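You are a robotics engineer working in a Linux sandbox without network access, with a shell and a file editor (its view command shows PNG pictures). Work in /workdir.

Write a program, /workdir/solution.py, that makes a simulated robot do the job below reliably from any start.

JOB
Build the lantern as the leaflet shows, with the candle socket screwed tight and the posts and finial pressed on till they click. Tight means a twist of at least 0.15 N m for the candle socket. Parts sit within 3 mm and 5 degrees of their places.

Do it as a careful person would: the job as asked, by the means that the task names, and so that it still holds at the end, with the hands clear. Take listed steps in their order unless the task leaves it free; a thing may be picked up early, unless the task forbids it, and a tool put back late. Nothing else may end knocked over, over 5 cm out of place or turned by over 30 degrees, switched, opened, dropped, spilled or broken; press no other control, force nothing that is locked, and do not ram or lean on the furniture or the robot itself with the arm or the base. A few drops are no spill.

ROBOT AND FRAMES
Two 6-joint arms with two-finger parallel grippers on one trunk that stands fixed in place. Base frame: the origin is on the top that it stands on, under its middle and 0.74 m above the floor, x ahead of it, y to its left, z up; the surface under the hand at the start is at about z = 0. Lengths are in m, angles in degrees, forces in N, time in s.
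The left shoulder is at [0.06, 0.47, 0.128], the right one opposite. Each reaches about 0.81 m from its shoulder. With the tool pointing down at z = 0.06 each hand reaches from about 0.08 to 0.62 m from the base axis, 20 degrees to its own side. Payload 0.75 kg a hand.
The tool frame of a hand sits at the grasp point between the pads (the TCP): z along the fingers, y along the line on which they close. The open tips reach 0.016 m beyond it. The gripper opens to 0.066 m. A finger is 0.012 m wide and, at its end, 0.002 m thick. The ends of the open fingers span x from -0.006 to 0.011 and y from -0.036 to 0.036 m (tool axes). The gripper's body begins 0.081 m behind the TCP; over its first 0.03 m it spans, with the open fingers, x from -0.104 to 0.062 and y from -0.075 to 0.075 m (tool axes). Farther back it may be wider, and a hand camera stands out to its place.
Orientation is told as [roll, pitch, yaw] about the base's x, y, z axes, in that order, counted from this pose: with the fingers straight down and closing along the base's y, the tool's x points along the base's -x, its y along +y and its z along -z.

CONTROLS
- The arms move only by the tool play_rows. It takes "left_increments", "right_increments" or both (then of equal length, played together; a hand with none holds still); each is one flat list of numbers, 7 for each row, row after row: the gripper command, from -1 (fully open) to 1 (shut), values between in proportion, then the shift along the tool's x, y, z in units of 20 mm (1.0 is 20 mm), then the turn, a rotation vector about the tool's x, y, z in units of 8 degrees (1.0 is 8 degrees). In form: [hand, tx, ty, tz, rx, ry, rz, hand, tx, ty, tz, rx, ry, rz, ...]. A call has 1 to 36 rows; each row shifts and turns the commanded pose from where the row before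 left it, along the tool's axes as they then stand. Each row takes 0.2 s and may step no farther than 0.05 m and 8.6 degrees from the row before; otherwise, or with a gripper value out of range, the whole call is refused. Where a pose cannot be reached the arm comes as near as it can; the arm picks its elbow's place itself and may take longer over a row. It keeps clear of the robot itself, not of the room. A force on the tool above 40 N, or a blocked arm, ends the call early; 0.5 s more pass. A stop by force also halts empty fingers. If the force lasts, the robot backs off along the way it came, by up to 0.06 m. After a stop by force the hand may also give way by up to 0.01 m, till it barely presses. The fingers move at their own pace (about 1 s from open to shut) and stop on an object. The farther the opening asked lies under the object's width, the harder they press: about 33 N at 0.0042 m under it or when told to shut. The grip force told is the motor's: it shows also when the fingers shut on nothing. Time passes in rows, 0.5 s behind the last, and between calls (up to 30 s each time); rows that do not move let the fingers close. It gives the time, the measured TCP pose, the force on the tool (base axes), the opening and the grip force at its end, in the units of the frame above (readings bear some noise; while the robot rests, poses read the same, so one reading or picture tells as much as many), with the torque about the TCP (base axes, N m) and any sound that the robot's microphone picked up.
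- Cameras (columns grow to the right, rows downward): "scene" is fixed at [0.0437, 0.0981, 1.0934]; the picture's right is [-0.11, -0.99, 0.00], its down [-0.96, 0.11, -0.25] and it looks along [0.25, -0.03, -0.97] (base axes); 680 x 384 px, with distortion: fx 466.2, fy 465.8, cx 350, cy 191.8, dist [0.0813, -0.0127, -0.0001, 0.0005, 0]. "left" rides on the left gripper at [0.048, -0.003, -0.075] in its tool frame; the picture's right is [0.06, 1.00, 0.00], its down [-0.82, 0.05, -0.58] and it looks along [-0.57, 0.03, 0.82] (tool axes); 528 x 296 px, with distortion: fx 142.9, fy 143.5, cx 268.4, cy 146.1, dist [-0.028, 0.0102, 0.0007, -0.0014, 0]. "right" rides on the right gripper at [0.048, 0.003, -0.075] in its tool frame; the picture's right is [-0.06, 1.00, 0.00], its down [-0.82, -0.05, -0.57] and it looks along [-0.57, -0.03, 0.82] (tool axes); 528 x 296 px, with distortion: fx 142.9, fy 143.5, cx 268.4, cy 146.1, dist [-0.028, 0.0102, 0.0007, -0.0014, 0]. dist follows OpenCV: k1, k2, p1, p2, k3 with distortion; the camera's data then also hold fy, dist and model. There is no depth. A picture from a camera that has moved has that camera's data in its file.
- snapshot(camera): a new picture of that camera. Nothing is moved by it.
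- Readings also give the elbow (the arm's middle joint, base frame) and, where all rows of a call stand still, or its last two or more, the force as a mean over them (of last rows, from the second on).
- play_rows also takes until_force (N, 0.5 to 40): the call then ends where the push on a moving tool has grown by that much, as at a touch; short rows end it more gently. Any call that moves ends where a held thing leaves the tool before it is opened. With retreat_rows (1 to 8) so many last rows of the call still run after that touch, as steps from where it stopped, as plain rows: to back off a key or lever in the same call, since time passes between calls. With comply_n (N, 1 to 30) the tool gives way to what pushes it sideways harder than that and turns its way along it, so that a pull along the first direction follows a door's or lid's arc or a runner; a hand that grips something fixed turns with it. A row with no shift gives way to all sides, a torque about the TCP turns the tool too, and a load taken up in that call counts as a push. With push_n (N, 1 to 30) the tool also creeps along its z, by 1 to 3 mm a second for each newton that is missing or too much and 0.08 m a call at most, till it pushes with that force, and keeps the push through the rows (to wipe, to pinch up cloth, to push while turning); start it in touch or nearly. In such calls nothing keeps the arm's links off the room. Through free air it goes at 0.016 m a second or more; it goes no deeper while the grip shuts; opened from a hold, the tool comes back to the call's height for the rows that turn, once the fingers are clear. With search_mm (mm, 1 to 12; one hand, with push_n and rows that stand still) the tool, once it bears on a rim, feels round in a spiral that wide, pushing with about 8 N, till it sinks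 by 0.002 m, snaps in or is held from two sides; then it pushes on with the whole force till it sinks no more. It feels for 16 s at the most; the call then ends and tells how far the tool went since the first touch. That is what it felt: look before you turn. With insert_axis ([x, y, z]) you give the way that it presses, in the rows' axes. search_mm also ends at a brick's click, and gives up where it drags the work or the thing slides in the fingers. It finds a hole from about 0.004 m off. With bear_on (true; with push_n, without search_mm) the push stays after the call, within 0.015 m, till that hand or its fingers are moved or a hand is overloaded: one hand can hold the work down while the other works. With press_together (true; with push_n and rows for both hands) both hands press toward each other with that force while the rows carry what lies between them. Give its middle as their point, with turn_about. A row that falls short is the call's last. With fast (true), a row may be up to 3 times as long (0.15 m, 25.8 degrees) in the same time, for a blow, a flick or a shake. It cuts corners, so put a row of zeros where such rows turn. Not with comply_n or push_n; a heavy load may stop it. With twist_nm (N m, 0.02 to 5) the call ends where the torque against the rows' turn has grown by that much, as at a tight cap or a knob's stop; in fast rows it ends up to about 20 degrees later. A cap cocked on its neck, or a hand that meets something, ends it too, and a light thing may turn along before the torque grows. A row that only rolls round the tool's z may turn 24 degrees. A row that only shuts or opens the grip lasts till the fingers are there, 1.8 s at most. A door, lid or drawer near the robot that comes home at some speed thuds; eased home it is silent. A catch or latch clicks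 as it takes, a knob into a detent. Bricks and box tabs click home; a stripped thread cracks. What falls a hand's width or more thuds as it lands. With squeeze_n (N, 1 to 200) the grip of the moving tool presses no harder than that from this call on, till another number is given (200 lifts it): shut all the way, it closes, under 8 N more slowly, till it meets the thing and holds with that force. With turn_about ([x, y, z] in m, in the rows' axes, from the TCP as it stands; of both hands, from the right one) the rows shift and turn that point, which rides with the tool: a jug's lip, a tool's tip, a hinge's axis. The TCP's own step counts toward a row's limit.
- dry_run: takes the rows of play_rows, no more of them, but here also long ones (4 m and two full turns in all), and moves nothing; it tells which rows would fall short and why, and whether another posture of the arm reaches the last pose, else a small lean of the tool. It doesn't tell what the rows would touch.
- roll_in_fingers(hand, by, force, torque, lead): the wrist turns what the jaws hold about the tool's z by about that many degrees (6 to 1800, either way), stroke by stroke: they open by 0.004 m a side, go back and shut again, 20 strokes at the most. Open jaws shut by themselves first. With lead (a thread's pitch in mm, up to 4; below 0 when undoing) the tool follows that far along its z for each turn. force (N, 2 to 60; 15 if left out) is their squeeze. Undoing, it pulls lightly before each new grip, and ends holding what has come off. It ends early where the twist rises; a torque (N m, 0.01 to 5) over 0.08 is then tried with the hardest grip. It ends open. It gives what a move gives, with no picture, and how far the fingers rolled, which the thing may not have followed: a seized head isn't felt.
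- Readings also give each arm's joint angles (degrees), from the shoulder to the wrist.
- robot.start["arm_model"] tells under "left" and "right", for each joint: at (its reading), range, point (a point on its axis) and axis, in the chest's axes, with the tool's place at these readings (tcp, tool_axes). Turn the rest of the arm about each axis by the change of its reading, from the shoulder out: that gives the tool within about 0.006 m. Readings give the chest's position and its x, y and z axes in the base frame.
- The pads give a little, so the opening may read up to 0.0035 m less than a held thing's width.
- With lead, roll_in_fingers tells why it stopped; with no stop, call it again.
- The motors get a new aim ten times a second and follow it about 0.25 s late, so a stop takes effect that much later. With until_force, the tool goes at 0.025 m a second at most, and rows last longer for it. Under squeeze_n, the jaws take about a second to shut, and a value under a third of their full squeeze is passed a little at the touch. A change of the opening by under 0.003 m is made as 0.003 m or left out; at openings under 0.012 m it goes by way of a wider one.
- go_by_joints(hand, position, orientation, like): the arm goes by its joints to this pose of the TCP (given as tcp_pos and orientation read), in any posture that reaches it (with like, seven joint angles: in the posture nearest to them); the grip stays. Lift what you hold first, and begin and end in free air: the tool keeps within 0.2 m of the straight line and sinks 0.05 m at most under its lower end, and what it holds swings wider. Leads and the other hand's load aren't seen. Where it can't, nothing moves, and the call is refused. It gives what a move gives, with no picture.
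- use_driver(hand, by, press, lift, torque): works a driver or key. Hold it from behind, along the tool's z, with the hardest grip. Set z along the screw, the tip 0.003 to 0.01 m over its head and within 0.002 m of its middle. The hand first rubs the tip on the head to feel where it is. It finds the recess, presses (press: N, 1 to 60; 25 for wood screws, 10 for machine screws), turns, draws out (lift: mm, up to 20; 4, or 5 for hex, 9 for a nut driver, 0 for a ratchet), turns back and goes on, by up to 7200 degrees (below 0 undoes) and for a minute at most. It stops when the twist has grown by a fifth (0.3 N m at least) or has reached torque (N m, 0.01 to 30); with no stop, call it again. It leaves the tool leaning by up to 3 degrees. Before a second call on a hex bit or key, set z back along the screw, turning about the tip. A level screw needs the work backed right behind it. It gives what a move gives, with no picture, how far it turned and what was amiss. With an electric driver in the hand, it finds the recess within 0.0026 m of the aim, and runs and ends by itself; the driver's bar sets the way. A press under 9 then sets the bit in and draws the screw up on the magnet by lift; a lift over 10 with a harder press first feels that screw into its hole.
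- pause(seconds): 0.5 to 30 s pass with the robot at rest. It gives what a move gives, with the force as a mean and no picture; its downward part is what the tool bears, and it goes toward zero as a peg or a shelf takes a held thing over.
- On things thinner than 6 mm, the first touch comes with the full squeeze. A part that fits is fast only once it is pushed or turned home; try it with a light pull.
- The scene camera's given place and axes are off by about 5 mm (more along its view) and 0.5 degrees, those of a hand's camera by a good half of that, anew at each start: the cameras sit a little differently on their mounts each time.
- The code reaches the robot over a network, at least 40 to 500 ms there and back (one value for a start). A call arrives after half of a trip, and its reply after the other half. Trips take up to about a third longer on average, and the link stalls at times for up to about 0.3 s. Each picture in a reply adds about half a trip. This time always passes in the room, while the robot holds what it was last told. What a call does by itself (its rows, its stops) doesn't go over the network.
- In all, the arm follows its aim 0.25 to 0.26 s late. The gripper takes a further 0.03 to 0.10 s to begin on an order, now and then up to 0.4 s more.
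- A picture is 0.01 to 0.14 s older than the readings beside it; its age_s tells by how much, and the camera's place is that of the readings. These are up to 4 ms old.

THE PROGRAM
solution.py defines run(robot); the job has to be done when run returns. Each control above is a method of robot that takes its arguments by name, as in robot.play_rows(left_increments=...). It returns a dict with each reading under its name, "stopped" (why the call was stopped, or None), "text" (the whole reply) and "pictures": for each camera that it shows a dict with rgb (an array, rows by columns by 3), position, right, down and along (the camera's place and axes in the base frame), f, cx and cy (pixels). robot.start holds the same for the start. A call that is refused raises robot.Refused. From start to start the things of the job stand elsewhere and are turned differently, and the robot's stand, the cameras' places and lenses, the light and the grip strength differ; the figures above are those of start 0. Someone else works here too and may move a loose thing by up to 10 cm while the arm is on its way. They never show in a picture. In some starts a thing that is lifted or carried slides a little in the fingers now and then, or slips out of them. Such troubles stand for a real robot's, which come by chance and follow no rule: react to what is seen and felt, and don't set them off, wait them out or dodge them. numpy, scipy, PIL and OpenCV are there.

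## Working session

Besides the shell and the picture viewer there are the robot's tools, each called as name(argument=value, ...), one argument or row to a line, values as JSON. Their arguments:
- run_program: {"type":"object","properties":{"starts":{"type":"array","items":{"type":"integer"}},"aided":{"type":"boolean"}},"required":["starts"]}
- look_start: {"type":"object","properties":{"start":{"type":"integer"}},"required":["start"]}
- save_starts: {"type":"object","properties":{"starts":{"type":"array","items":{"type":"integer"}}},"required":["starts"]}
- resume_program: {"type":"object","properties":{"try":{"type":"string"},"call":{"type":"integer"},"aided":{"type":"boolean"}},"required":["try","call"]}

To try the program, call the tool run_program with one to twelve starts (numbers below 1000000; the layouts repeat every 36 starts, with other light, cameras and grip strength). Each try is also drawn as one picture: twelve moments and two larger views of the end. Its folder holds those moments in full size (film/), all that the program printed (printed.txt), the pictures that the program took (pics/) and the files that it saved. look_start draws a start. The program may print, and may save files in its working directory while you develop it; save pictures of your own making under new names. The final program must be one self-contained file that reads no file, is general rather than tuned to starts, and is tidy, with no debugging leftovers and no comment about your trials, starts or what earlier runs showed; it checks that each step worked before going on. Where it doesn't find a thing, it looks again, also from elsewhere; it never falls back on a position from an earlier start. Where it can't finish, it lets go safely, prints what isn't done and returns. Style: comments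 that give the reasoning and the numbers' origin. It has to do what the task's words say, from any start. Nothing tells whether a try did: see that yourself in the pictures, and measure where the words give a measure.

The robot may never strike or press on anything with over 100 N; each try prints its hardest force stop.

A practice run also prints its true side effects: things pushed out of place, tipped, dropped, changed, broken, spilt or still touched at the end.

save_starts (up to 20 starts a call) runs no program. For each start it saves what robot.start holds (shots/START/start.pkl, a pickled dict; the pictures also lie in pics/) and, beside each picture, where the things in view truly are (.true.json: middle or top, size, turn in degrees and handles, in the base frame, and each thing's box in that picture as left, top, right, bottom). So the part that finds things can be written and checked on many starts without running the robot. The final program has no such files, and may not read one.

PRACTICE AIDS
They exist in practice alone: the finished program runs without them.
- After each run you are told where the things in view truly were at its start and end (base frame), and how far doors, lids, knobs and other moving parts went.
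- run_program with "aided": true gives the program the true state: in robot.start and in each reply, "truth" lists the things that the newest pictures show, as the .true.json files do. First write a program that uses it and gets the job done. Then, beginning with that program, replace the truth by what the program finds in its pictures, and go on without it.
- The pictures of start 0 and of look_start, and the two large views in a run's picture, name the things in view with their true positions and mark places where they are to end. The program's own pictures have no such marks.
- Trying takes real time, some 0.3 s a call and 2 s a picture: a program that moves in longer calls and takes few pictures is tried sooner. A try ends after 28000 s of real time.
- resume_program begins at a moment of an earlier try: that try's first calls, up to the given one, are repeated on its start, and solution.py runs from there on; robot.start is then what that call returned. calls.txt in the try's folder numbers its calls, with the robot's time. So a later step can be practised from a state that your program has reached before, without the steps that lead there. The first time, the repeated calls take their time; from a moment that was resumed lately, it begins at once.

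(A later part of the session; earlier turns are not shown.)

```bash
cd /workdir; cat src/30_vision.py
```

```text
# ---------------------------------------------------------------------------------- pictures

class Picture:
    def __init__(self, camera, data):
        self.camera = camera
        left, _, right = np.linalg.svd(np.array([data["right"], data["down"], data["along"]]).T)
        self.given = pose(data["position"], left @ right)
        self.focal = np.array([data["f"], data.get("fy", data["f"])])
        self.centre = np.array([data["cx"], data["cy"]])
        self.dist = np.array(data.get("dist", [0] * 5), float)
        self.rgb = np.asarray(data["rgb"], np.float32)
        self.light = (self.rgb / 255) ** 2.2    # a blurred edge is symmetric in light, not in levels
        self.size = np.array(self.rgb.shape[1::-1])
        self.tint = self.tints(0.6)

    def tints(self, blur):
        """The three colour measures of the palette. Their steps across an edge do not depend on the
        light's strength or cast; the 12 keeps the grain of dark pixels from counting as colour."""
        r, g, b = np.moveaxis(np.log(cv2.GaussianBlur(self.rgb, (0, 0), blur) + 12), 2, 0)
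        return np.dstack([g, r - g, g - b])

    def pixels(self, points):
        """Where points given in the camera's frame show."""
        x, y = np.moveaxis(points[..., :2] / np.maximum(points[..., 2:], 1e-3), -1, 0)
        r2 = np.minimum(x * x + y * y, 6)
        k1, k2, p1, p2, k3 = self.dist
        gain = 1 + r2 * (k1 + r2 * (k2 + r2 * k3))
        return np.stack([x * gain + 2 * p1 * x * y + p2 * (r2 + 2 * x * x),
                         y * gain + p1 * (r2 + 2 * y * y) + 2 * p2 * x * y], -1) * self.focal + self.centre

    def rays(self, pixels):
        """Unit directions of pixels, in the camera's frame."""
        matrix = np.array([[self.focal[0], 0, self.centre[0]], [0, self.focal[1], self.centre[1]], [0, 0, 1]])
        flat = cv2.undistortPointsIter(np.asarray(pixels, float).reshape(-1, 1, 2), matrix, self.dist,
                                       None, None, (cv2.TERM_CRITERIA_COUNT, 12, 0)).reshape(-1, 2)
        return unit(np.c_[flat, np.ones(len(flat))])

    def inside(self, pixels, margin=4):
        return ((pixels > margin) & (pixels < self.size - 1 - margin)).all(axis=-1)


def sample(image, pixels, mode=cv2.INTER_LINEAR):
    """Values of an image at a two-dimensional array of pixels."""
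    return cv2.remap(image, pixels.astype(np.float32), None, mode, borderMode=cv2.BORDER_REPLICATE)


def step_tests():
    """For each pair of materials, the weights that turn the colour step between them into 1 and no
    step into 0 (Fisher's discriminant), and whether the two differ enough to tell its sign."""
    step = MEANS[:, None] - MEANS[None]
    covariance = np.eye(3) * (SPREADS[:, None] ** 2 + SPREADS[None] ** 2)[..., None]
    covariance[0] += np.outer(SHADE, SHADE)
    covariance[1:, 0] += np.outer(SHADE, SHADE)
    weights = np.linalg.solve(covariance, step[..., None])[..., 0]
    distinct = (weights * step).sum(axis=2)
    signed = distinct > 1.6**2
    # Shade only darkens, so the candle's top is the brighter even against things of nearly its colour.
    top, alike = MATERIALS.index("lit wax"), [MATERIALS.index("table"), MATERIALS.index("wax")]
    signed[top, alike] = signed[alike, top] = True
    return weights / np.maximum(distinct, 1e-6)[..., None], signed


STEP_WEIGHTS, STEP_SIGNED = step_tests()


def first_hits(scene, eye, rays, shrink=0.0):
    """Distance to and material of what each ray meets first among (shape, pose) pairs."""
    depth, material = np.full(len(rays), np.inf), np.zeros(len(rays), int)
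    for shape, frame in scene:
        offset = frame[:3, 3] - eye
        near = np.flatnonzero(np.linalg.norm(np.cross(rays, offset), axis=1) < shape.radius)
        if len(near):
            d, m = shape.cast(-offset @ frame[:3, :3], rays[near] @ frame[:3, :3], shrink)
            closer = d < depth[near]
            depth[near[closer]], material[near[closer]] = d[closer], m[closer]
    return depth, material


def hidden(scene, eye, points, margin=0.01):
    """The share of some points that lie more than a margin behind something."""
    depth = first_hits(scene, eye, unit(points - eye))[0]
    return np.sum(depth < np.linalg.norm(points - eye, axis=1) - margin) / max(len(points), 1)


class Edges:
    """The edges that a picture should show of some shapes that move as one, with the colour step
    expected at each. The parts are (shape, pose on the frame) pairs; they may hide each other."""
    SIDE = 1.25     # px to either side of an edge at which its colours are read: just past the blur

    def __init__(self, picture, camera, parts, frame, scene, margin=4):
        self.picture = picture
        eye, outlines = camera[:3, 3], []
        scene = scene + [(shape, frame @ local) for shape, local in parts]
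        for index, (shape, local) in enumerate(parts):
            seen_from = carry(inverse(frame @ local), eye)
            step = 2.5 * max(np.linalg.norm(seen_from) - shape.radius / 2, 0.07) / picture.focal[0]
            points, along, lines = shape.outline(seen_from, step)
            outlines.append((carry(local, points), along @ local[:3, :3].T, lines * len(parts) + index))
        self.local, self.along, self.line = map(np.concatenate, zip(*outlines))
        self.project(camera, frame)
        self.keep(picture.inside(self.pixel, margin) & (self.seen[:, 2] > 0.015) & (self.stretch > 0.25))
        if len(self):
            rays = carry(frame, self.local) - eye
            self.keep(first_hits(scene, eye, unit(rays), 0.3 * MM)[0] > np.linalg.norm(rays, axis=1))
        self.signed, self.weights = np.zeros(len(self), bool), np.zeros((len(self), 3))
        self.crease, self.between = self.signed, np.zeros((len(self), 2), int)
        if len(self):
            sides = np.vstack([self.pixel + self.SIDE * self.normal, self.pixel - self.SIDE * self.normal])
            a, b = first_hits(scene, eye, picture.rays(sides) @ camera[:3, :3].T)[1].reshape(2, -1)
            self.signed, self.weights, self.crease = STEP_SIGNED[a, b], STEP_WEIGHTS[a, b], a == b
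            self.between = np.c_[a, b]
            usable = np.zeros(len(self), bool)
            for index, (shape, _) in enumerate(parts):
                vague = [MATERIALS.index("robot")] + [kind for kind in shape.materials if MATERIALS[kind] in MOTLEY]
                usable |= ((self.line % len(parts) == index) & np.isin(self.between, shape.materials).any(axis=1)
                           & ~np.isin(self.between, vague).any(axis=1) & (shape.creases | ~self.crease))
            self.keep(usable)

    def __len__(self):
        return len(self.local)

    def keep(self, which):
        for name, value in list(vars(self).items()):
            if isinstance(value, np.ndarray):
                setattr(self, name, value[which])

    def worth(self):
        """What each point counts. Those on one line err alike, so a line counts as six at most."""
        return np.minimum(6 / np.bincount(self.line)[self.line], 1)

    def project(self, camera, frame):
        """Pixels and normals of the edges, and how the pixels move with a twist of the shape."""
        relative = inverse(camera) @ frame
        self.seen = carry(relative, self.local)
        self.pixel = self.picture.pixels(self.seen)
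        slope = np.stack([self.picture.pixels(self.seen + 1e-5 * axis) - self.pixel
                          for axis in camera[:3, :3]], axis=2) / 1e-5
        arm = self.local @ frame[:3, :3].T
        self.motion = np.concatenate([slope, np.cross(arm[:, None], slope)], axis=2)
        tangent = np.einsum("nij,nj->ni", slope, self.along @ frame[:3, :3].T)
        self.stretch = np.linalg.norm(tangent, axis=1) * self.seen[:, 2] / self.picture.focal[0]
        self.normal = unit(tangent)[:, ::-1] * (-1, 1)

    def response(self, tint, pixels, side):
        """How much of the expected step shows (1 is all) for rows of trial pixels, one per edge."""
        step = sample(tint, pixels + side * self.normal) - sample(tint, pixels - side * self.normal)
        # Where the sign is unknown, a step of a fifth in brightness or a tenth in hue counts in full.
        plain = np.linalg.norm(step * (5, 10, 8), axis=2)
        return np.where(self.signed, (step * self.weights).sum(axis=2), plain)

    def score(self, tint, pixels, side):
        full = np.where(self.signed, 1.0, np.where(self.crease, 0.3, 0.7)) * self.worth()
        return np.clip(self.response(tint, pixels, side), -0.3, 1) @ full / full.sum()

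    def likeness(self, tint, covered, pixels, side, strict):
        """A score for a search far and wide. If it is strict, both sides of an edge must also have their
        materials' colours. The tint is taken against the table's; covered pixels count as a miss."""
        merit = np.clip(self.response(tint, pixels, side), 0, 1)
        for sign, material in zip((1, -1), self.between.T) if strict else ():
            # The blur mixes about a quarter of the other side in.
            spread = np.hypot(SPREADS[material], 0.25 * (MEANS[self.between[:, 0]] - MEANS[self.between[:, 1]]))
            off = (sample(tint, pixels + sign * side * self.normal) - MEANS[material]) / spread
            shade = SHADE / spread * (material == 0)[:, None]
            explained = np.maximum((off * shade).sum(axis=2), 0) ** 2 / (1 + np.square(shade).sum(axis=1))
            merit *= np.clip(1.5 - (np.square(off).sum(axis=2) - explained) / 10, 0, 1)
        counts = np.where(self.crease, 0.3, 1)
        return (merit * (sample(covered, pixels, cv2.INTER_NEAREST) == 0)) @ counts / counts.sum()

    def measure(self, reach):
        """Offset in px of each edge along its normal, to a fraction of a pixel, and the trust in it."""
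        offsets = np.arange(-reach - 0.75, reach + 0.76, 0.25)
        line = self.pixel + offsets[:, None, None] * self.normal
        across = 0.7 * self.normal[:, ::-1] * (1, -1)
        light = sum(sample(self.picture.light, line + k * across, cv2.INTER_CUBIC) for k in (-1, 0, 1)) / 3
        slope = np.linalg.norm(light[4:] - light[:-4], axis=2)
        levels = 255 * np.maximum(light, 0) ** (1 / 2.2)
        contrast = np.linalg.norm(levels[5:-1] - levels[1:-5], axis=2)
        peak = (slope[1:-1] >= slope[:-2]) & (slope[1:-1] > slope[2:])
        offsets = offsets[3:-3]
        trust = np.clip(self.response(self.picture.tint, line[3:-3], self.SIDE) / 0.6, 0, 1) * peak
        trust *= np.clip(contrast / 8, 0, 1)        # the grain alone makes slopes of 2 to 4 levels
        best = (trust * np.sqrt(contrast) * np.exp(-(offsets[:, None] / reach) ** 2)).argmax(axis=0)
        each = np.arange(len(self))
        before, top, after = (slope[best + k, each] for k in range(3))
        fine = 0.125 * (before - after) / np.minimum(before - 2 * top + after, -1e-9)
        return offsets[best] + np.clip(fine, -0.2, 0.2), trust[best, each]


# ---------------------------------------------------------------------------------- what is where

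# Between flat pads a part can slide along them and swivel, but hardly anything else.
SLIDING = np.array([1 * MM, 0.1 * MM, 1 * MM, 0.1 * DEG, 1.0 * DEG, 0.1 * DEG])
MATCH = 0.55        # the share of its edges that must match for a thing to count as seen


def seen(share):
    return share is not None and share >= MATCH


class Body:
    """A thing with a pose relative to its parent: the table (None), a hand, or another body."""

    def __init__(self, name, shape, block, rests, turned=False, slender=False, wobble=0.15, rough=0):
        self.name, self.shape, self.block = name, shape, block
        self.rests = rests      # the poses in which it can lie, each with the turn after which it repeats
        self.turned = turned    # whether it is round where it is gripped
        self.slender = slender  # whether the hand that holds it sees it end-on
        self.wobble = wobble    # how far, in degrees, it can rock between the pads
        self.rough = rough      # how far, in mm, it may differ from its shape with all that is on it
        self.parent, self.local = None, None        # no pose until it is found
        self.haze = Shape()     # the room to keep out of until then
        self.fast = False       # whether it has become one with its parent

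    @property
    def known(self):
        return self.local is not None and (not isinstance(self.parent, Body) or self.parent.known)

    @property
    def large(self):
        return self.shape.radius > 0.07 and not self.slender

    @property
    def root(self):
        return self.parent.root if isinstance(self.parent, Body) else self

    @property
    def give(self):
        """The ways in which it can move unseen, each by about a millimetre."""
        if self.parent in HANDS:
            return SLIDING + self.wobble * DEG * np.array([0, 0, 0, 1, 0, 1])
        if self.slender and self.parent and not self.parent.rough:
            return doubt(0.3, 0.1, 0.2, 1)      # in the lantern's grooves
        return doubt(1, 1, 1) if self.parent else doubt(1, 0, 0.1 / self.shape.radius, 0)


class World:
    """A Kalman filter over the poses of the things and the errors of arms and cameras."""
    # Joint offsets that turn the hand by the told 2 to 6 degrees; the wrist's are the largest.
    OFFSET = np.array([1.0, 0.8, 0.8, 2.2, 1.5, 2.2]) * DEG
    # Each arm as a whole also stands a few millimetres off its told place.
    FOOT = np.array([4 * MM, 3 * MM, 2 * MM, 0.25 * DEG, 0.25 * DEG, 0.05 * DEG])
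    # What fixed offsets do not explain (sag and play); it is forgotten as the arm moves on.
    PLAY = np.array([0.7 * MM] * 3 + [0.2 * DEG] * 3)
    MOUNT = np.array([3 * MM] * 3 + [0.3 * DEG] * 3)
    SCENE = np.array([5 * MM, 5 * MM, 10 * MM] + [0.5 * DEG] * 3)

    def __init__(self, start):
        self.state, self.spread = np.zeros(0), np.zeros((0, 0))
        self.bodies = {}
        self.random = np.random.default_rng(0)
        self.offset, self.foot, self.play, self.mount, self.seat, self.joints, self.width = ({} for _ in range(7))
        for hand in HANDS:
            self.offset[hand], self.foot[hand] = self.grow(self.OFFSET), self.grow(self.FOOT)
            self.play[hand], self.mount[hand] = self.grow(self.PLAY), self.grow(self.MOUNT)
            self.seat[hand] = inverse(read_pose(start, hand)) @ Picture(hand, start["pictures"][hand]).given
            self.joints[hand] = solve(hand, read_pose(start, hand))
            self.width[hand] = start[hand + "_width"]
        self.mount["scene"], self.slack = self.grow(self.SCENE), self.grow(np.zeros(6))
        self.seat["scene"] = Picture("scene", start["pictures"]["scene"]).given
        self.stand, self.limbs = stand_shape(), limb_shapes()
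        self.barred = {hand: [] for hand in HANDS}      # joints to which an arm would not go

    def grow(self, sigma):
        count = len(self.state)
        self.state, self.spread = np.pad(self.state, (0, 6)), np.pad(self.spread, (0, 6))
        self.spread[count:, count:] = np.diag(np.square(sigma))
        return slice(count, count + 6)

    def add(self, name, shape, *rests, **traits):
        self.bodies[name] = Body(name, shape, self.grow(np.zeros(6)), rests, **traits)
        return self.bodies[name]

    def save(self):
        return self.state.copy(), self.spread.copy(), [(body, body.parent, body.local) for body in self.bodies.values()]

    def restore(self, saved):
        self.state, self.spread = saved[0].copy(), saved[1].copy()
        for body, parent, local in saved[2]:
            body.parent, body.local = parent, local

    def put(self, body, local, sigma, parent=None):
        """Starts a body's pose afresh."""
        body.local, body.parent = local, parent
        self.spread[body.block], self.spread[:, body.block] = 0, 0
        self.loosen(body, sigma)

    def spot(self, body, frame, sigma, camera):
        """Starts a body's pose afresh, on the table where a camera shows it. If that camera is off,
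        the body is off with it."""
        self.put(body, frame, sigma)
        camera = self.camera(camera)
        slopes, ray = self.relative((frame, 0), camera)[:3], frame[:3, 3] - camera[0][:3, 3]
        change = np.eye(len(self.state))
        change[body.block][:3] -= slopes - np.outer(ray / ray[2], slopes[2])
        self.spread = change @ self.spread @ change.T

    def loosen(self, body, sigma):
        """Allows for a shift and a turn, in the parent's axes; what a hand holds turns about the grip."""
        root = (lever(body.local[:3, 3]) if body.parent in HANDS else np.eye(6)) * sigma
        self.spread[body.block, body.block] += root @ root.T

    def read_joints(self, hand, joints):
        kept = np.exp(-np.abs(joints - self.joints[hand]).sum() / (40 * DEG))
        self.joints[hand], block = joints, self.play[hand]
        self.state[block] *= kept
        self.spread[block] *= kept
        self.spread[:, block] *= kept
        self.spread[block, block] += np.diag(self.PLAY**2) * (1 - kept**2)

    def footing(self, hand):
        return nudged(pose(SHOULDER[hand]), self.state[self.foot[hand]]) @ pose(-SHOULDER[hand])

    def locate(self, thing):
        """True pose of a body, a hand's tool or the table, and how it twists with the state."""
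        slopes = np.zeros((6, len(self.state)))
        if thing is None:
            return np.eye(4), slopes
        if thing in HANDS:
            joints = self.joints[thing] + self.state[self.offset[thing]]
            tool = self.footing(thing) @ forward(thing, joints)
            slopes[:, self.offset[thing]], slopes[:, self.play[thing]] = jacobian(thing, joints), np.eye(6)
            slopes[:, self.foot[thing]] = lever(tool[:3, 3] - SHOULDER[thing])
            return nudged(tool, self.state[self.play[thing]]), slopes
        return self.riding(thing.parent, thing.local, thing.block)

    def riding(self, parent, local, block):
        carrier, slopes = self.locate(parent)
        frame = carrier @ local
        slopes = lever(frame[:3, 3] - carrier[:3, 3]) @ slopes
        slopes[:, block] += both(carrier[:3, :3])
        return frame, slopes

    def camera(self, name):
        block = self.mount[name]
        return self.riding(name if name in HANDS else None, nudged(self.seat[name], self.state[block]), block)

    def pose(self, thing):
        return self.locate(thing)[0]

    def relative(self, thing, other):
        """Slopes of one (pose, slopes) pair's twist against another's, in the base frame's axes."""
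        return thing[1] - lever(thing[0][:3, 3] - other[0][:3, 3]) @ other[1]

    def hand_over(self, body, parent, sigma):
        """Gives a body a new parent where it now is; sigma is how far it may shift as that happens."""
        own, carrier = self.locate(body), self.locate(parent)
        change = np.eye(len(self.state))
        change[body.block] = both(carrier[0][:3, :3].T) @ self.relative(own, carrier)
        self.spread = change @ self.spread @ change.T
        body.local, body.parent = inverse(carrier[0]) @ own[0], parent
        self.loosen(body, sigma)

    def clasp(self, body, hand, grip):
        """Gives a body to the hand that has shut on it. The pads centre it and square it to
        themselves, to within its wobble; along them it stays where it was seen to be."""
        before, meant = inverse(self.pose(hand)) @ self.pose(body), inverse(grip)
        rolled = np.zeros(6)
        if body.turned:
            meant = meant @ pose(axes=turn(2, spin_of(meant[:3, :3].T @ before[:3, :3])[2]))
            rolled[3:] = meant[:3, 2] * 1.5 * DEG
        off = before @ inverse(meant)
        self.put(body, pose(off[:3, 3] * (1, 0, 1), turn(1, spin_of(off[:3, :3])[1])) @ meant, np.zeros(6), hand)
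        self.loosen(body, body.give)
        rolled = lever(body.local[:3, 3]) @ rolled
        self.spread[body.block, body.block] += np.outer(rolled, rolled)

    def correct(self, change):
        self.state += change
        for body in self.bodies.values():
            if body.local is not None:
                body.local = nudged(body.local, change[body.block])

    def joints_for(self, hand, tool):
        """The joint readings at which the tool truly has this pose."""
        play, tool = self.state[self.play[hand]], np.array(tool)
        tool[..., :3, :3] = spin(-play[3:]) @ tool[..., :3, :3]
        tool[..., :3, 3] -= play[:3]
        return solve(hand, inverse(self.footing(hand)) @ tool) - self.state[self.offset[hand]]

    def links(self, hand, joints):
        return self.footing(hand) @ links(hand, joints + self.state[self.offset[hand]])

    def arm(self, hand, joints):
        """An arm's parts as (shape, pose) pairs."""
        return list(zip((*self.limbs, hand_shape(round(self.width[hand], 3))), self.links(hand, joints)))

    def load(self, hand):
        return next((body for body in self.bodies.values() if body.parent == hand and body.local is not None), None)

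    def lost(self):
        return [body for body in self.bodies.values() if not body.known]

    def family(self, body, local=np.eye(4)):
        """A body and all that rides on it, each with its pose on that body."""
        return [(body, local)] + [member for child in self.bodies.values() if child.parent is body and child.local is not None
                                  for member in self.family(child, local @ child.local)]

    def scene(self, arms=HANDS, without=()):
        """All that can hide or hinder something, as (shape, pose) pairs."""
        things = [(body.shape, self.pose(body)) if body.known else (body.haze, np.eye(4))
                  for body in self.bodies.values() if body not in without]
        for hand in arms:
            things += self.arm(hand, self.joints[hand])
        return things + [(self.stand, np.eye(4))]

    def search(self, edges, covariance):
        """The twist within the uncertainty at which the edges match best. Wide steps on a blurred
        picture come first, then ever finer ones round the best trials."""
        values, vectors = np.linalg.eigh(covariance)
        root = vectors * np.sqrt(np.maximum(values, 0))
        motion = edges.motion @ root
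        wander = np.sqrt(np.square(motion).sum(axis=(1, 2)).mean())
        if wander < 0.7:
            return np.zeros(6)
        best, scale = np.zeros((1, 6)), 1.3
        while True:
            count = int(np.clip(60 * wander**2, 300, 5000)) if len(best) == 1 else 500
            trials = best[np.arange(count) % len(best)] + scale * self.random.normal(size=(count, 6))
            trials = np.vstack([best, trials])
            coarse = scale * wander > 3
            tint = edges.picture.tints(1.2) if coarse else edges.picture.tint
            pixels = edges.pixel + np.einsum("nij,tj->tni", motion, trials)
            merit = edges.score(tint, pixels, 2.0 if coarse else edges.SIDE) - 0.008 * np.square(trials).sum(axis=1)
            best = trials[np.argsort(-merit)[:10]]
            scale *= 0.5
            if scale * wander < 0.3:
                return root @ best[0]

    def slacken(self, body, camera, rough):
        """Allows for what one view gets wrong. A camera that sees its own hand's load end-on is not
        to be trusted on how that has slid or swivelled between the pads."""
        root = np.diag(rough * doubt(1, 0.3, 0.5))
        if body.parent == camera and body.slender:
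            root = both(self.pose(camera)[:3, :3]) @ lever(body.local[:3, 3]) * SLIDING * 3
        self.state[self.slack], self.spread[self.slack], self.spread[:, self.slack] = 0, 0, 0
        self.spread[self.slack, self.slack] = root @ root.T

    def observe(self, picture, body, whole=False, least=MATCH, arms=HANDS):
        """Fits a body's edges to a picture and, if they match, lets the filter learn from it. What
        is fast on it counts too, and with whole also what stands loose on it. Returns the share of
        edges that matched, or None if too little of the body is in view."""
        def view():
            camera, own = self.camera(picture.camera), self.locate(body)
            slopes = self.relative(own, camera)
            slopes[:, self.slack] = np.eye(6)
            return camera[0], nudged(own[0], self.state[self.slack]), slopes

        def visible(camera, frame):
            return Edges(picture, camera, [(member.shape, local) for member, local in parts], frame,
                         self.scene(arms, [member for member, _ in parts]))

        rough = max(body.rough, whole)
        parts = [(member, local) for member, local in self.family(body) if member is body or member.fast or rough]
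        self.slacken(body, picture.camera, rough)
        camera, frame, slopes = view()
        edges = visible(camera, frame)
        if np.sum(~edges.crease) < 10:
            return None
        saved = self.save()
        covariance = slopes @ self.spread @ slopes.T + 1e-13 * np.eye(6)
        edges.keep(self.random.permutation(len(edges))[:150])
        total = self.spread @ slopes.T @ np.linalg.solve(covariance, self.search(edges, covariance))
        self.correct(total)
        camera, frame, slopes = view()
        edges = visible(camera, frame)
        share = 0.0
        for reach in (2.5, 2.0, 1.5, 1.5) if np.sum(~edges.crease) >= 10 else ():
            offset, trust = edges.measure(reach)
            rows = np.einsum("ni,nij->nj", edges.normal, edges.motion)
            covariance = slopes @ self.spread @ slopes.T + 1e-13 * np.eye(6)
            # An edge point is good to 0.3 px and the shapes to 0.15 mm; 40 points count at most.
            trust = trust * np.where(edges.crease, 0.4, 1)
            worth = trust * edges.worth()
            weight = worth / (0.3**2 + (0.15 * MM * picture.focal[0] / edges.seen[:, 2]) ** 2) / max(1, worth.sum() / 40)
            twist = np.zeros(6)
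            for _ in range(4):
                robust = weight / (1 + ((offset - rows @ twist) / (0.25 * reach)) ** 2)
                information = rows.T @ (robust[:, None] * rows)
                pull = np.linalg.solve(np.eye(6) + information @ covariance,
                                       rows.T @ (robust * (offset + rows @ slopes @ total)))
                twist = covariance @ pull - slopes @ total
            change = self.spread @ slopes.T @ pull - total
            total = total + change
            self.correct(change)
            share = np.average((np.abs(offset - rows @ twist) < 0.8) & (trust > 0.35), weights=edges.worth() * ~edges.crease)
            camera, frame, slopes = view()
            edges.project(camera, frame)
        # A fit over 6 sigma from what was known is taken for a false match.
        if share < least or pull @ covariance @ pull > 36:
            self.restore(saved)
            return min(share, 0.99 * least)
        gain = self.spread @ slopes.T
        self.spread = self.spread - gain @ np.linalg.solve(np.eye(6) + information @ covariance, information) @ gain.T
        self.spread = (self.spread + self.spread.T) / 2
        return share

    def track(self, picture, body, jump, whole=False):
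        """Observes a body that may have jumped by so many times its give. The wider search finds
        false matches more easily, so it only counts where it is clearly the better."""
        before = self.save()
        share = self.observe(picture, body, whole)
        if share is None or share > 0.8:
            return share
        after = self.save()
        self.restore(before)
        self.loosen(body, jump * body.give)
        least = max(0.65, share + 0.17)
        wider = self.observe(picture, body, whole, least)
        if wider is None or wider < least:
            self.restore(after)
            return share
        return wider


def read_pose(reply, hand):
    axes = Rotation.from_euler("xyz", reply[hand + "_orientation"], degrees=True).as_matrix()
    return pose(reply[hand + "_tcp_pos"], axes @ FINGERS_DOWN)
```

```bash
cd /workdir; cat src/dev.py; cat nt.sh; cat lk.py; cat src/10_kin.py | head -80
```

```text
# ======== DEV HOOKS ========
import pickle, os, time, json, builtins, traceback
SHORT={'lantern base':'base','drip dish':'dish','lantern candle':'candle','candle socket':'socket','roof finial':'finial','tin roof':'roof','top frame':'frame','post holder':'holder','pane holder':'rack','grooved post':'post'}
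DEV=dict(n=0,k=0,truth=None,t=0,known={})
np.set_printoptions(linewidth=200,suppress=True,precision=1)
INRUN='/runs/' in os.getcwd()
def print(*a,**k):
    k.pop('flush',None)
    if INRUN:
        with open('log.txt','a') as f: builtins.print(*a,file=f,**k)
    else: builtins.print(*a,**k)
def note(*a):
    print(*a)
    if INRUN:
        with open('notes.txt','a') as f: builtins.print('t%.0f #%d k%d'%(DEV['t'],DEV['n'],DEV['k']),*a,file=f)
class Spy:
    def __init__(s,robot): s.r=robot;s.start=robot.start;s.Refused=robot.Refused
    def __getattr__(s,name):
        def f(**k):
            DEV['n']+=1
            r=getattr(s.r,name)(**k)
            if 'truth' in r: DEV['truth']=r['truth']
            if name!='snapshot':
                DEV['t']=r['time']
                h=k.get('hand') or ('left' if 'left_increments' in k else 'right')
                o={a:(np.round(b,2).tolist() if isinstance(b,list) else b) for a,b in k.items() if 'incre' not in a and a!='hand'}
                extra={a:b for a,b in r.items() if not any(t in a for t in('tcp_pos','orientation','force','torque','width','joint','elbow','chest','text','time','truth','pictures','stopped','stops so'))}
                line='  #%d t%.0f %s r%d %s F%s w%.1f %s %s'%(DEV['n'],r['time'],h[0],len(k.get(h+'_increments',[]))//7,o or '',np.round(r.get(h+'_mean force',r[h+'_contact_force'])).astype(int),r[h+'_width']*1e3,(r['stopped'] or '').split(';')[0].replace('stopped in ','').replace('the ',''),extra or '')
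                if 'twist_nm' in k: line+=' Mz %.2f'%r[h+'_ft_torque'][2]
                hard=(r['stopped'] and not ('asked' in r['stopped'])) or extra.keys()-{'heard'} or (r.get('heard') and 'snap' not in str(r.get('heard')))
                (note if hard else print)(line)
                with open('texts.txt','a') as t: t.write('#%d %s\n%s\n'%(DEV['n'],name,r['text']))
            return r
        return f
def state_of(job):
    w=job.world;nm=lambda p:p if p is None or isinstance(p,str) else '@'+p.name
    return dict(state=w.state.copy(),spread=w.spread.copy(),bodies={k:(nm(b.parent),b.local,b.fast) for k,b in w.bodies.items()},joints=dict(w.joints),width=dict(w.width),
      arms={k:dict(getattr(job.arms,k)) for k in('aim','opening')},n=DEV['n'],k=DEV['k'],sides=job.sides,confirmed={b.name:v for b,v in job.eyes.confirmed.items()})
def restore(job,S):
    w=job.world;w.state,w.spread=S['state'].copy(),S['spread'].copy();w.joints.update(S['joints']);w.width.update(S['width'])
    for k,(p,l,f) in S['bodies'].items(): b=w.bodies[k];b.parent=w.bodies[p[1:]] if p and p[0]=='@' else p;b.local=l;b.fast=f
    for k,v in S['arms'].items(): getattr(job.arms,k).update(v)
    job.sides=S['sides'];job.eyes.confirmed={w.bodies[k]:S['confirmed'][k] if isinstance(S['confirmed'],dict) else 0 for k in S['confirmed']}
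    DEV['n'],DEV['k']=S['n'],S['k']
def wrap(cls,name):
    def deco(g):
        f=getattr(cls,name);setattr(cls,name,lambda self,*a,**k:g(f,self,*a,**k))
    return deco
def twist_txt(a,b): return '[%.1f %.1f %.1f]mm [%.1f %.1f %.1f]d'%(*(a[:3,3]-b[:3,3])/MM,*spin_of(a[:3,:3]@b[:3,:3].T)/DEG)
lean=lambda T:int(round(np.arccos(np.clip(-T[2,2],-1,1))/DEG*(1 if T[2,0]<=1e-6 else -1)))
def truths():
    T=DEV['truth'] or [];return list(T.values()) if isinstance(T,dict) else T
def short_of(t): return SHORT.get(t['name'],t['name'])
MID=dict(base=26,dish=6,socket=19.5,candle=30.5,post=63.5,frame=6.5,roof=39.5,finial=17,holder=12,rack=17)
def centre(w,b): return carry(w.pose(b),[0,0,MID.get(b.name.split()[0],64)*MM])
def truth_of(w,b):
    c=[t for t in truths() if short_of(t)==b.name.rstrip(' 1234')]
    return min(c,key=lambda t:np.linalg.norm(t['centre']-centre(w,b))) if c else None
def err_txt(job,b):
    w=job.world
    if not b.known or not job.base.known: return ''
    t=truth_of(w,b)
    if t is None: return ''
    if b.name!='base':
        e=centre(w,b)-t['centre'];B=DEV['known'].get('base')
        if B is not None and np.linalg.norm(B-t['centre'])<.4: e=e-(centre(w,job.base)-B)
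    else: DEV['known']['base']=np.array(t['centre']);e=centre(w,b)-t['centre']
    return 'E[%.1f %.1f %.1f]'%tuple(e/MM)
if INRUN:
  @wrap(Eyes,'snapshot')
  def _(f,self,camera):
    data=self.robot.snapshot(camera=camera)
    picture=Picture(camera,data['pictures'][camera])
    if camera in HANDS: self.world.read_joints(camera,solve(camera,picture.given@inverse(self.world.seat[camera])))
    DEV['k']+=1;os.makedirs('looks',exist_ok=True)
    pickle.dump((camera,data['pictures'][camera],state_of(DEV['job']),data.get('truth')),open('looks/%03d.pkl'%DEV['k'],'wb'))
    for t in truths():
        n=short_of(t)
        if n in('base','holder','rack'):
            old=DEV['known'].get(n+'_');DEV['known'][n+'_']=(np.array(t['centre']),t['yaw'])
            if old and (np.linalg.norm(old[0]-t['centre'])>.0035 or abs(old[1]-t['yaw'])>2.5): note('   TRUE MOVE',n,(t['centre']-old[0])/MM,t['yaw']-old[1])
    return picture
  @wrap(Eyes,'look')
  def _(f,self,camera,*bodies,**k):
    w=self.world;before={b:(b.local.copy()) for b in bodies if b is not None and b.local is not None}
    r=f(self,camera,*bodies,**k)
    print('  look%d %s'%(DEV['k'],camera[0]),' '.join('%s:%.2f(%.1f %.1fd)%s'%(b.name.replace(' pane','').replace(' ',''),v,miss(before[b],b.local)[0]/MM,miss(before[b],b.local)[1]/DEG,err_txt(DEV['job'],b)) for b,v in r.items() if b in before and v is not None and b.local is not None))
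    pickle.dump(state_of(DEV['job']),open('looks/%03d_after.pkl'%DEV['k'],'wb'))
    return r
  @wrap(Search,'place')
  def _(f,self,area,*a,**k):
    t=time.process_time();r=f(self,area,*a,**k);b=self.body;T=truth_of(self.world,b) if r else None
    e=np.linalg.norm((centre(self.world,b)-T['centre'])[:2])/MM if T else -1
    (note if (e>32 and r) or (r and DEV.get('step') and self.picture.camera=='scene') else print)('  search',b.name,self.picture.camera,'k%d'%DEV['k'],r,'m%.2f'%(self.merit(1) if r else 0),'err %.0f'%e,'%.0fs'%(time.process_time()-t))
    return r
  @wrap(Eyes,'find')
  def _(f,self,body): print(' FIND',body.name);return f(self,body)
  for _n in('travel','slide'):
    @wrap(Arms,_n)
    def _(f,self,hand,tool,*a,**k):
        n0=DEV['n'];r=f(self,hand,tool,*a,**k)
        if DEV['n']>n0: print('     err',twist_txt(self.world.pose(hand),tool))
        return r
  @wrap(Arms,'sink')
  def _(f,self,*a):
    r=f(self,*a);(note if r>5.5*MM else print)('   short %.1f'%(r/MM));return r
  @wrap(Job,'take')
  def _(f,self,part,how,plan):
    print('TAKE',part.name,plan.hand,'lean',lean(self.world.pose(part)@plan.grip),'cost %.1f'%plan.cost);return f(self,part,how,plan)
  @wrap(Job,'set_down')
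  def _(f,self,part,how,carrier,place):
    (print if carrier else note)('SET',part.name,'on',carrier and carrier.name,'lean',lean(self.world.pose(carrier)@place@inverse(part.local)));return f(self,part,how,carrier,place)
  @wrap(Job,'astray')
  def _(f,self,part,carrier,place):
    r=f(self,part,carrier,place)
    if r!=DEV.get('ast') and (DEV.get('ast') is None or abs(r-DEV['ast'])>1e-5): print('   astray %.1f'%(r/MM),twist_txt(self.world.pose(part),self.world.pose(carrier)@place)) if r<.05 else 0
    DEV['ast']=r;return r
  @wrap(Job,'sweep')
  def _(f,self): r=f(self);print('SWEEP',r[0],r[2]/DEG);return r
  @wrap(Job,'recover')
  def _(f,self,trouble,regrip): note('TROUBLE',trouble,'regrip' if regrip else '');return f(self,trouble,regrip)
  def run(robot):
    robot=Spy(robot);first=0;me=os.getcwd().split('start')[-1].split('_')[0]
    R=json.load(open('/workdir/resume.json')) if os.path.exists('/workdir/resume.json') and robot.start['time']>0 else None
    if R: robot.start=pickle.load(open('/workdir/runs/%s/start.pkl'%R[0],'rb'))
    job=DEV['job']=Job(robot)
    if R: restore(job,pickle.load(open('/workdir/runs/%s/cp_%d.pkl'%tuple(R),'rb')));first=R[1]+1
    pickle.dump(dict(robot.start),open('start.pkl','wb'))
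    try:
      for i,(name,step) in list(enumerate(job.steps()))[first:]:
        DEV['step']=i
        if not job.attempt(step): note('GAVE UP',name);builtins.print('GAVE UP',name);break
        pickle.dump(state_of(job),open('cp_%d.pkl'%i,'wb'));note('== %d'%i,name,'cpu %.0f'%time.process_time())
        if os.path.exists('/workdir/STOP'): break
      job.finish()
    except Exception: note('CRASH',traceback.format_exc());builtins.print('CRASH')
    job.eyes.snapshot('scene')
#!/bin/bash
# nt.sh RUN : compact notes
for d in runs/$1_*; do echo "--- $d"; grep -v "k1   search" $d/notes.txt | sed -E 's/^t([0-9]+) #([0-9]+) k([0-9]+) +/\1 #\2 k\3 /; s/ cpu [0-9]+//; s/== ([0-9]+) .*/=\1/' | awk '/ =[0-9]+$/{printf "%s(t%s) ",$4,$1; e=1; next} {if(e)print ""; e=0; print substr($0,1,170)} END{print ""}'; done
# python3 lk.py RUN n1,n2,... body1,body2 [box] [b]
from dev_env import *
exec(open('src/dev.py').read())
def load(run,n,after=False):
    class R:
        start=pickle.load(open(run+'/start.pkl','rb'));Refused=Exception
    job=Job(R);cam,data,S,T=pickle.load(open(run+'/looks/%03d.pkl'%n,'rb'))
    if after and os.path.exists(run+'/looks/%03d_after.pkl'%n): S=pickle.load(open(run+'/looks/%03d_after.pkl'%n,'rb'))
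    restore(job,S);DEV['truth']=T;DEV['job']=job;return job,Picture(cam,data),T
def loadcp(run,i):
    class R:
        start=pickle.load(open(run+'/start.pkl','rb'));Refused=Exception
    job=Job(R);restore(job,pickle.load(open(run+'/cp_%d.pkl'%i,'rb')));return job
def rundir(x): return 'runs/%s_start%s'%tuple(x.split('_')) if '_' in x else sorted(_g.glob('runs/%s*'%x))[0]
def body(w,n): return next(b for k,b in w.bodies.items() if k.replace(' pane','').replace(' ','')==n)
import glob as _g
if __name__=='__main__':
    ims=[];box=int(sys.argv[4]) if len(sys.argv)>4 else 0
    items=[x.split(':') if ':' in x else (sys.argv[1],x) for x in sys.argv[2].split(',')];N=len(items);cols=min(N,4 if N in(4,7,8) else 3)
    for r,n in items:
        job,pic,T=load(rundir(r),int(n),not(len(sys.argv)>5 and sys.argv[5]=='b'));w=job.world
        B=[body(w,b) for b in sys.argv[3].split(',') if b!='-']
        s=max(1,min(6,(1500//cols)//box)) if box else (2 if N<3 else 1)
        im=draw(w,pic,[b for b in B if b.known] if '-' not in sys.argv[3] else [],s=s,box=False,flip=False)
        if box:
            b=B[-1];c=pic.pixels(carry(inverse(w.camera(pic.camera)[0])@w.pose(b),b.shape.corners.mean(0)))
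            x0,y0=np.clip(c-box/2,0,pic.size-box).astype(int);im=im[y0*s:(y0+box)*s,x0*s:(x0+box)*s]
        ims.append(im[::-1,::-1] if pic.camera!='scene' else im)
    mont(ims,'v/a.png',cols=cols if box else 1 if N<3 else 2,s=1,labels=[n for r,n in items])
"""Builds the leaflet's lantern with two arms.

The parts are found by laying their outlines over the pictures. One Kalman filter holds the places
of all parts together with the errors of the arms' readings, so every picture also calibrates the
arm that took it. Each part is then taken with a grip that reaches both the part and its place
clear of everything else, lined up by eye, set down by feel, and checked.

Poses are 4 x 4 matrices. Lengths are in m and angles in radians unless a name says otherwise.
"""
import collections
import contextlib
import copy
import functools
import itertools

import cv2
import numpy as np
from scipy.spatial import ConvexHull
from scipy.spatial.transform import Rotation

MM = 0.001
DEG = np.pi / 180
UP = np.array([0.0, 0.0, 1.0])
HANDS = ("left", "right")
OTHER = {"left": "right", "right": "left"}


class Trouble(Exception):
    """A step did not work; the text says what was seen or felt."""


class NoWay(Trouble):
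    """An arm cannot get to a pose; nothing has moved."""


class Missing(Trouble):
    """A thing is not where it was thought to be."""

    def __init__(self, body, text="is not where it was"):
        super().__init__(f"the {body.name} {text}")
        self.body = body


# ---------------------------------------------------------------------------------- poses

def pose(position=(0, 0, 0), axes=None):
    result = np.eye(4)
    result[:3, 3] = position
    if axes is not None:
        result[:3, :3] = axes
    return result


def turn(axis, angle):
    """Rotation about axis 0, 1 or 2; an array of angles gives a stack of matrices."""
    angle = np.asarray(angle, float)
    i, j = (axis + 1) % 3, (axis + 2) % 3
    result = np.zeros(angle.shape + (3, 3))
    result[..., axis, axis] = 1
    result[..., i, i] = result[..., j, j] = np.cos(angle)
    result[..., j, i] = np.sin(angle)
    result[..., i, j] = -np.sin(angle)
    return result


def spin(vector):
    return Rotation.from_rotvec(vector).as_matrix()


def spin_of(axes):
    return Rotation.from_matrix(axes).as_rotvec()


def inverse(frame):
    return pose(-frame[:3, 3] @ frame[:3, :3], frame[:3, :3].T)


def carry(frame, points):
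    return np.asarray(points) @ frame[:3, :3].T + frame[:3, 3]
```

```bash
cd /workdir; grep -n "heard\|snap" runs/023_start7/log.txt | head -20; awk '/^#(18[6-9]|19[0-9]|20[0-6]) /{print; getline; print substr($0,1,300)}' runs/023_start7/texts.txt | head -60; grep -n "#18[0-9] \|#19[0-9] \|#20[0-9] " runs/023_start7/log.txt | head -3
```

```text
#186 play_rows
time: 491.4
#189 play_rows
time: 494.4
#190 play_rows
time: 496.2
#191 play_rows
time: 498.1
#192 play_rows
time: 499.8
#193 play_rows
time: 501.6
#194 play_rows
time: 503.6
#195 play_rows
time: 505.1
#196 play_rows
time: 506.9
#199 play_rows
time: 510.0
#202 play_rows
time: 513.0
#203 play_rows
time: 515.6
#204 play_rows
time: 517.2
266:  #180 t478 l r5  F[ 1  0 -5] w22.0  
269:  #182 t485 l r29  F[ 0 -1  3] w22.0  
271:  #183 t488 r r10  F[ -5 -10  -1] w66.1  
```

```bash
cd /workdir; ./nt.sh 023 | sed -n '/start15/,/start3/p' | head -40; grep -n "#38[5-9] \|#39[0-9] \|#40[0-9] " runs/023_start15/log.txt | head -2
```

```text
--- runs/023_start15
=0(t119) =1(t155) 
180 #56 k23 SET socket on None lean 9
=2(t339) =3(t382) =4(t431) =5(t485) =6(t533) =7(t586) =8(t714) =9(t843) 
880 #396 k139 TRUE MOVE base [-78.  23.  12.] -16.0
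880 #397 k140 TROUBLE the base is not where it was 
894 #400 k141 #400 t894 l r8  F[-1  6  1] w65.9 row 7 (left hand): force on tool passed its limit at 51 N (readings are from after stop) 
894 #400 k141 TROUBLE a move was cut short: stopped in row 7 (left hand): the force on the tool passed its limit at 51 N (the readings are from after the stop); the comma
894 #401 k142 TRUE MOVE base [  5.  -1. -12.] 0.0
894 #401 k142 search base scene k142 True m0.28 err 2 4s
894 #401 k142 SET frame on None lean 25
918 #406 k142 #406 t918 r r8  F[-2  0  4] w32.0 row 7 (right hand): force on tool passed its limit at 48 N (readings are from after stop) 
918 #406 k142 short 16.9
926 #412 k144 TROUBLE the frame is not where it was 
1178 #514 k205 TROUBLE the frame is nowhere to be seen regrip
1187 #519 k208 GAVE UP the top frame

--- runs/023_start3
558:  #385 t852 r r5  F[-1 -1  2] w46.4  
559:  #386 t854 r r5  F[2 1 4] w46.4  
```

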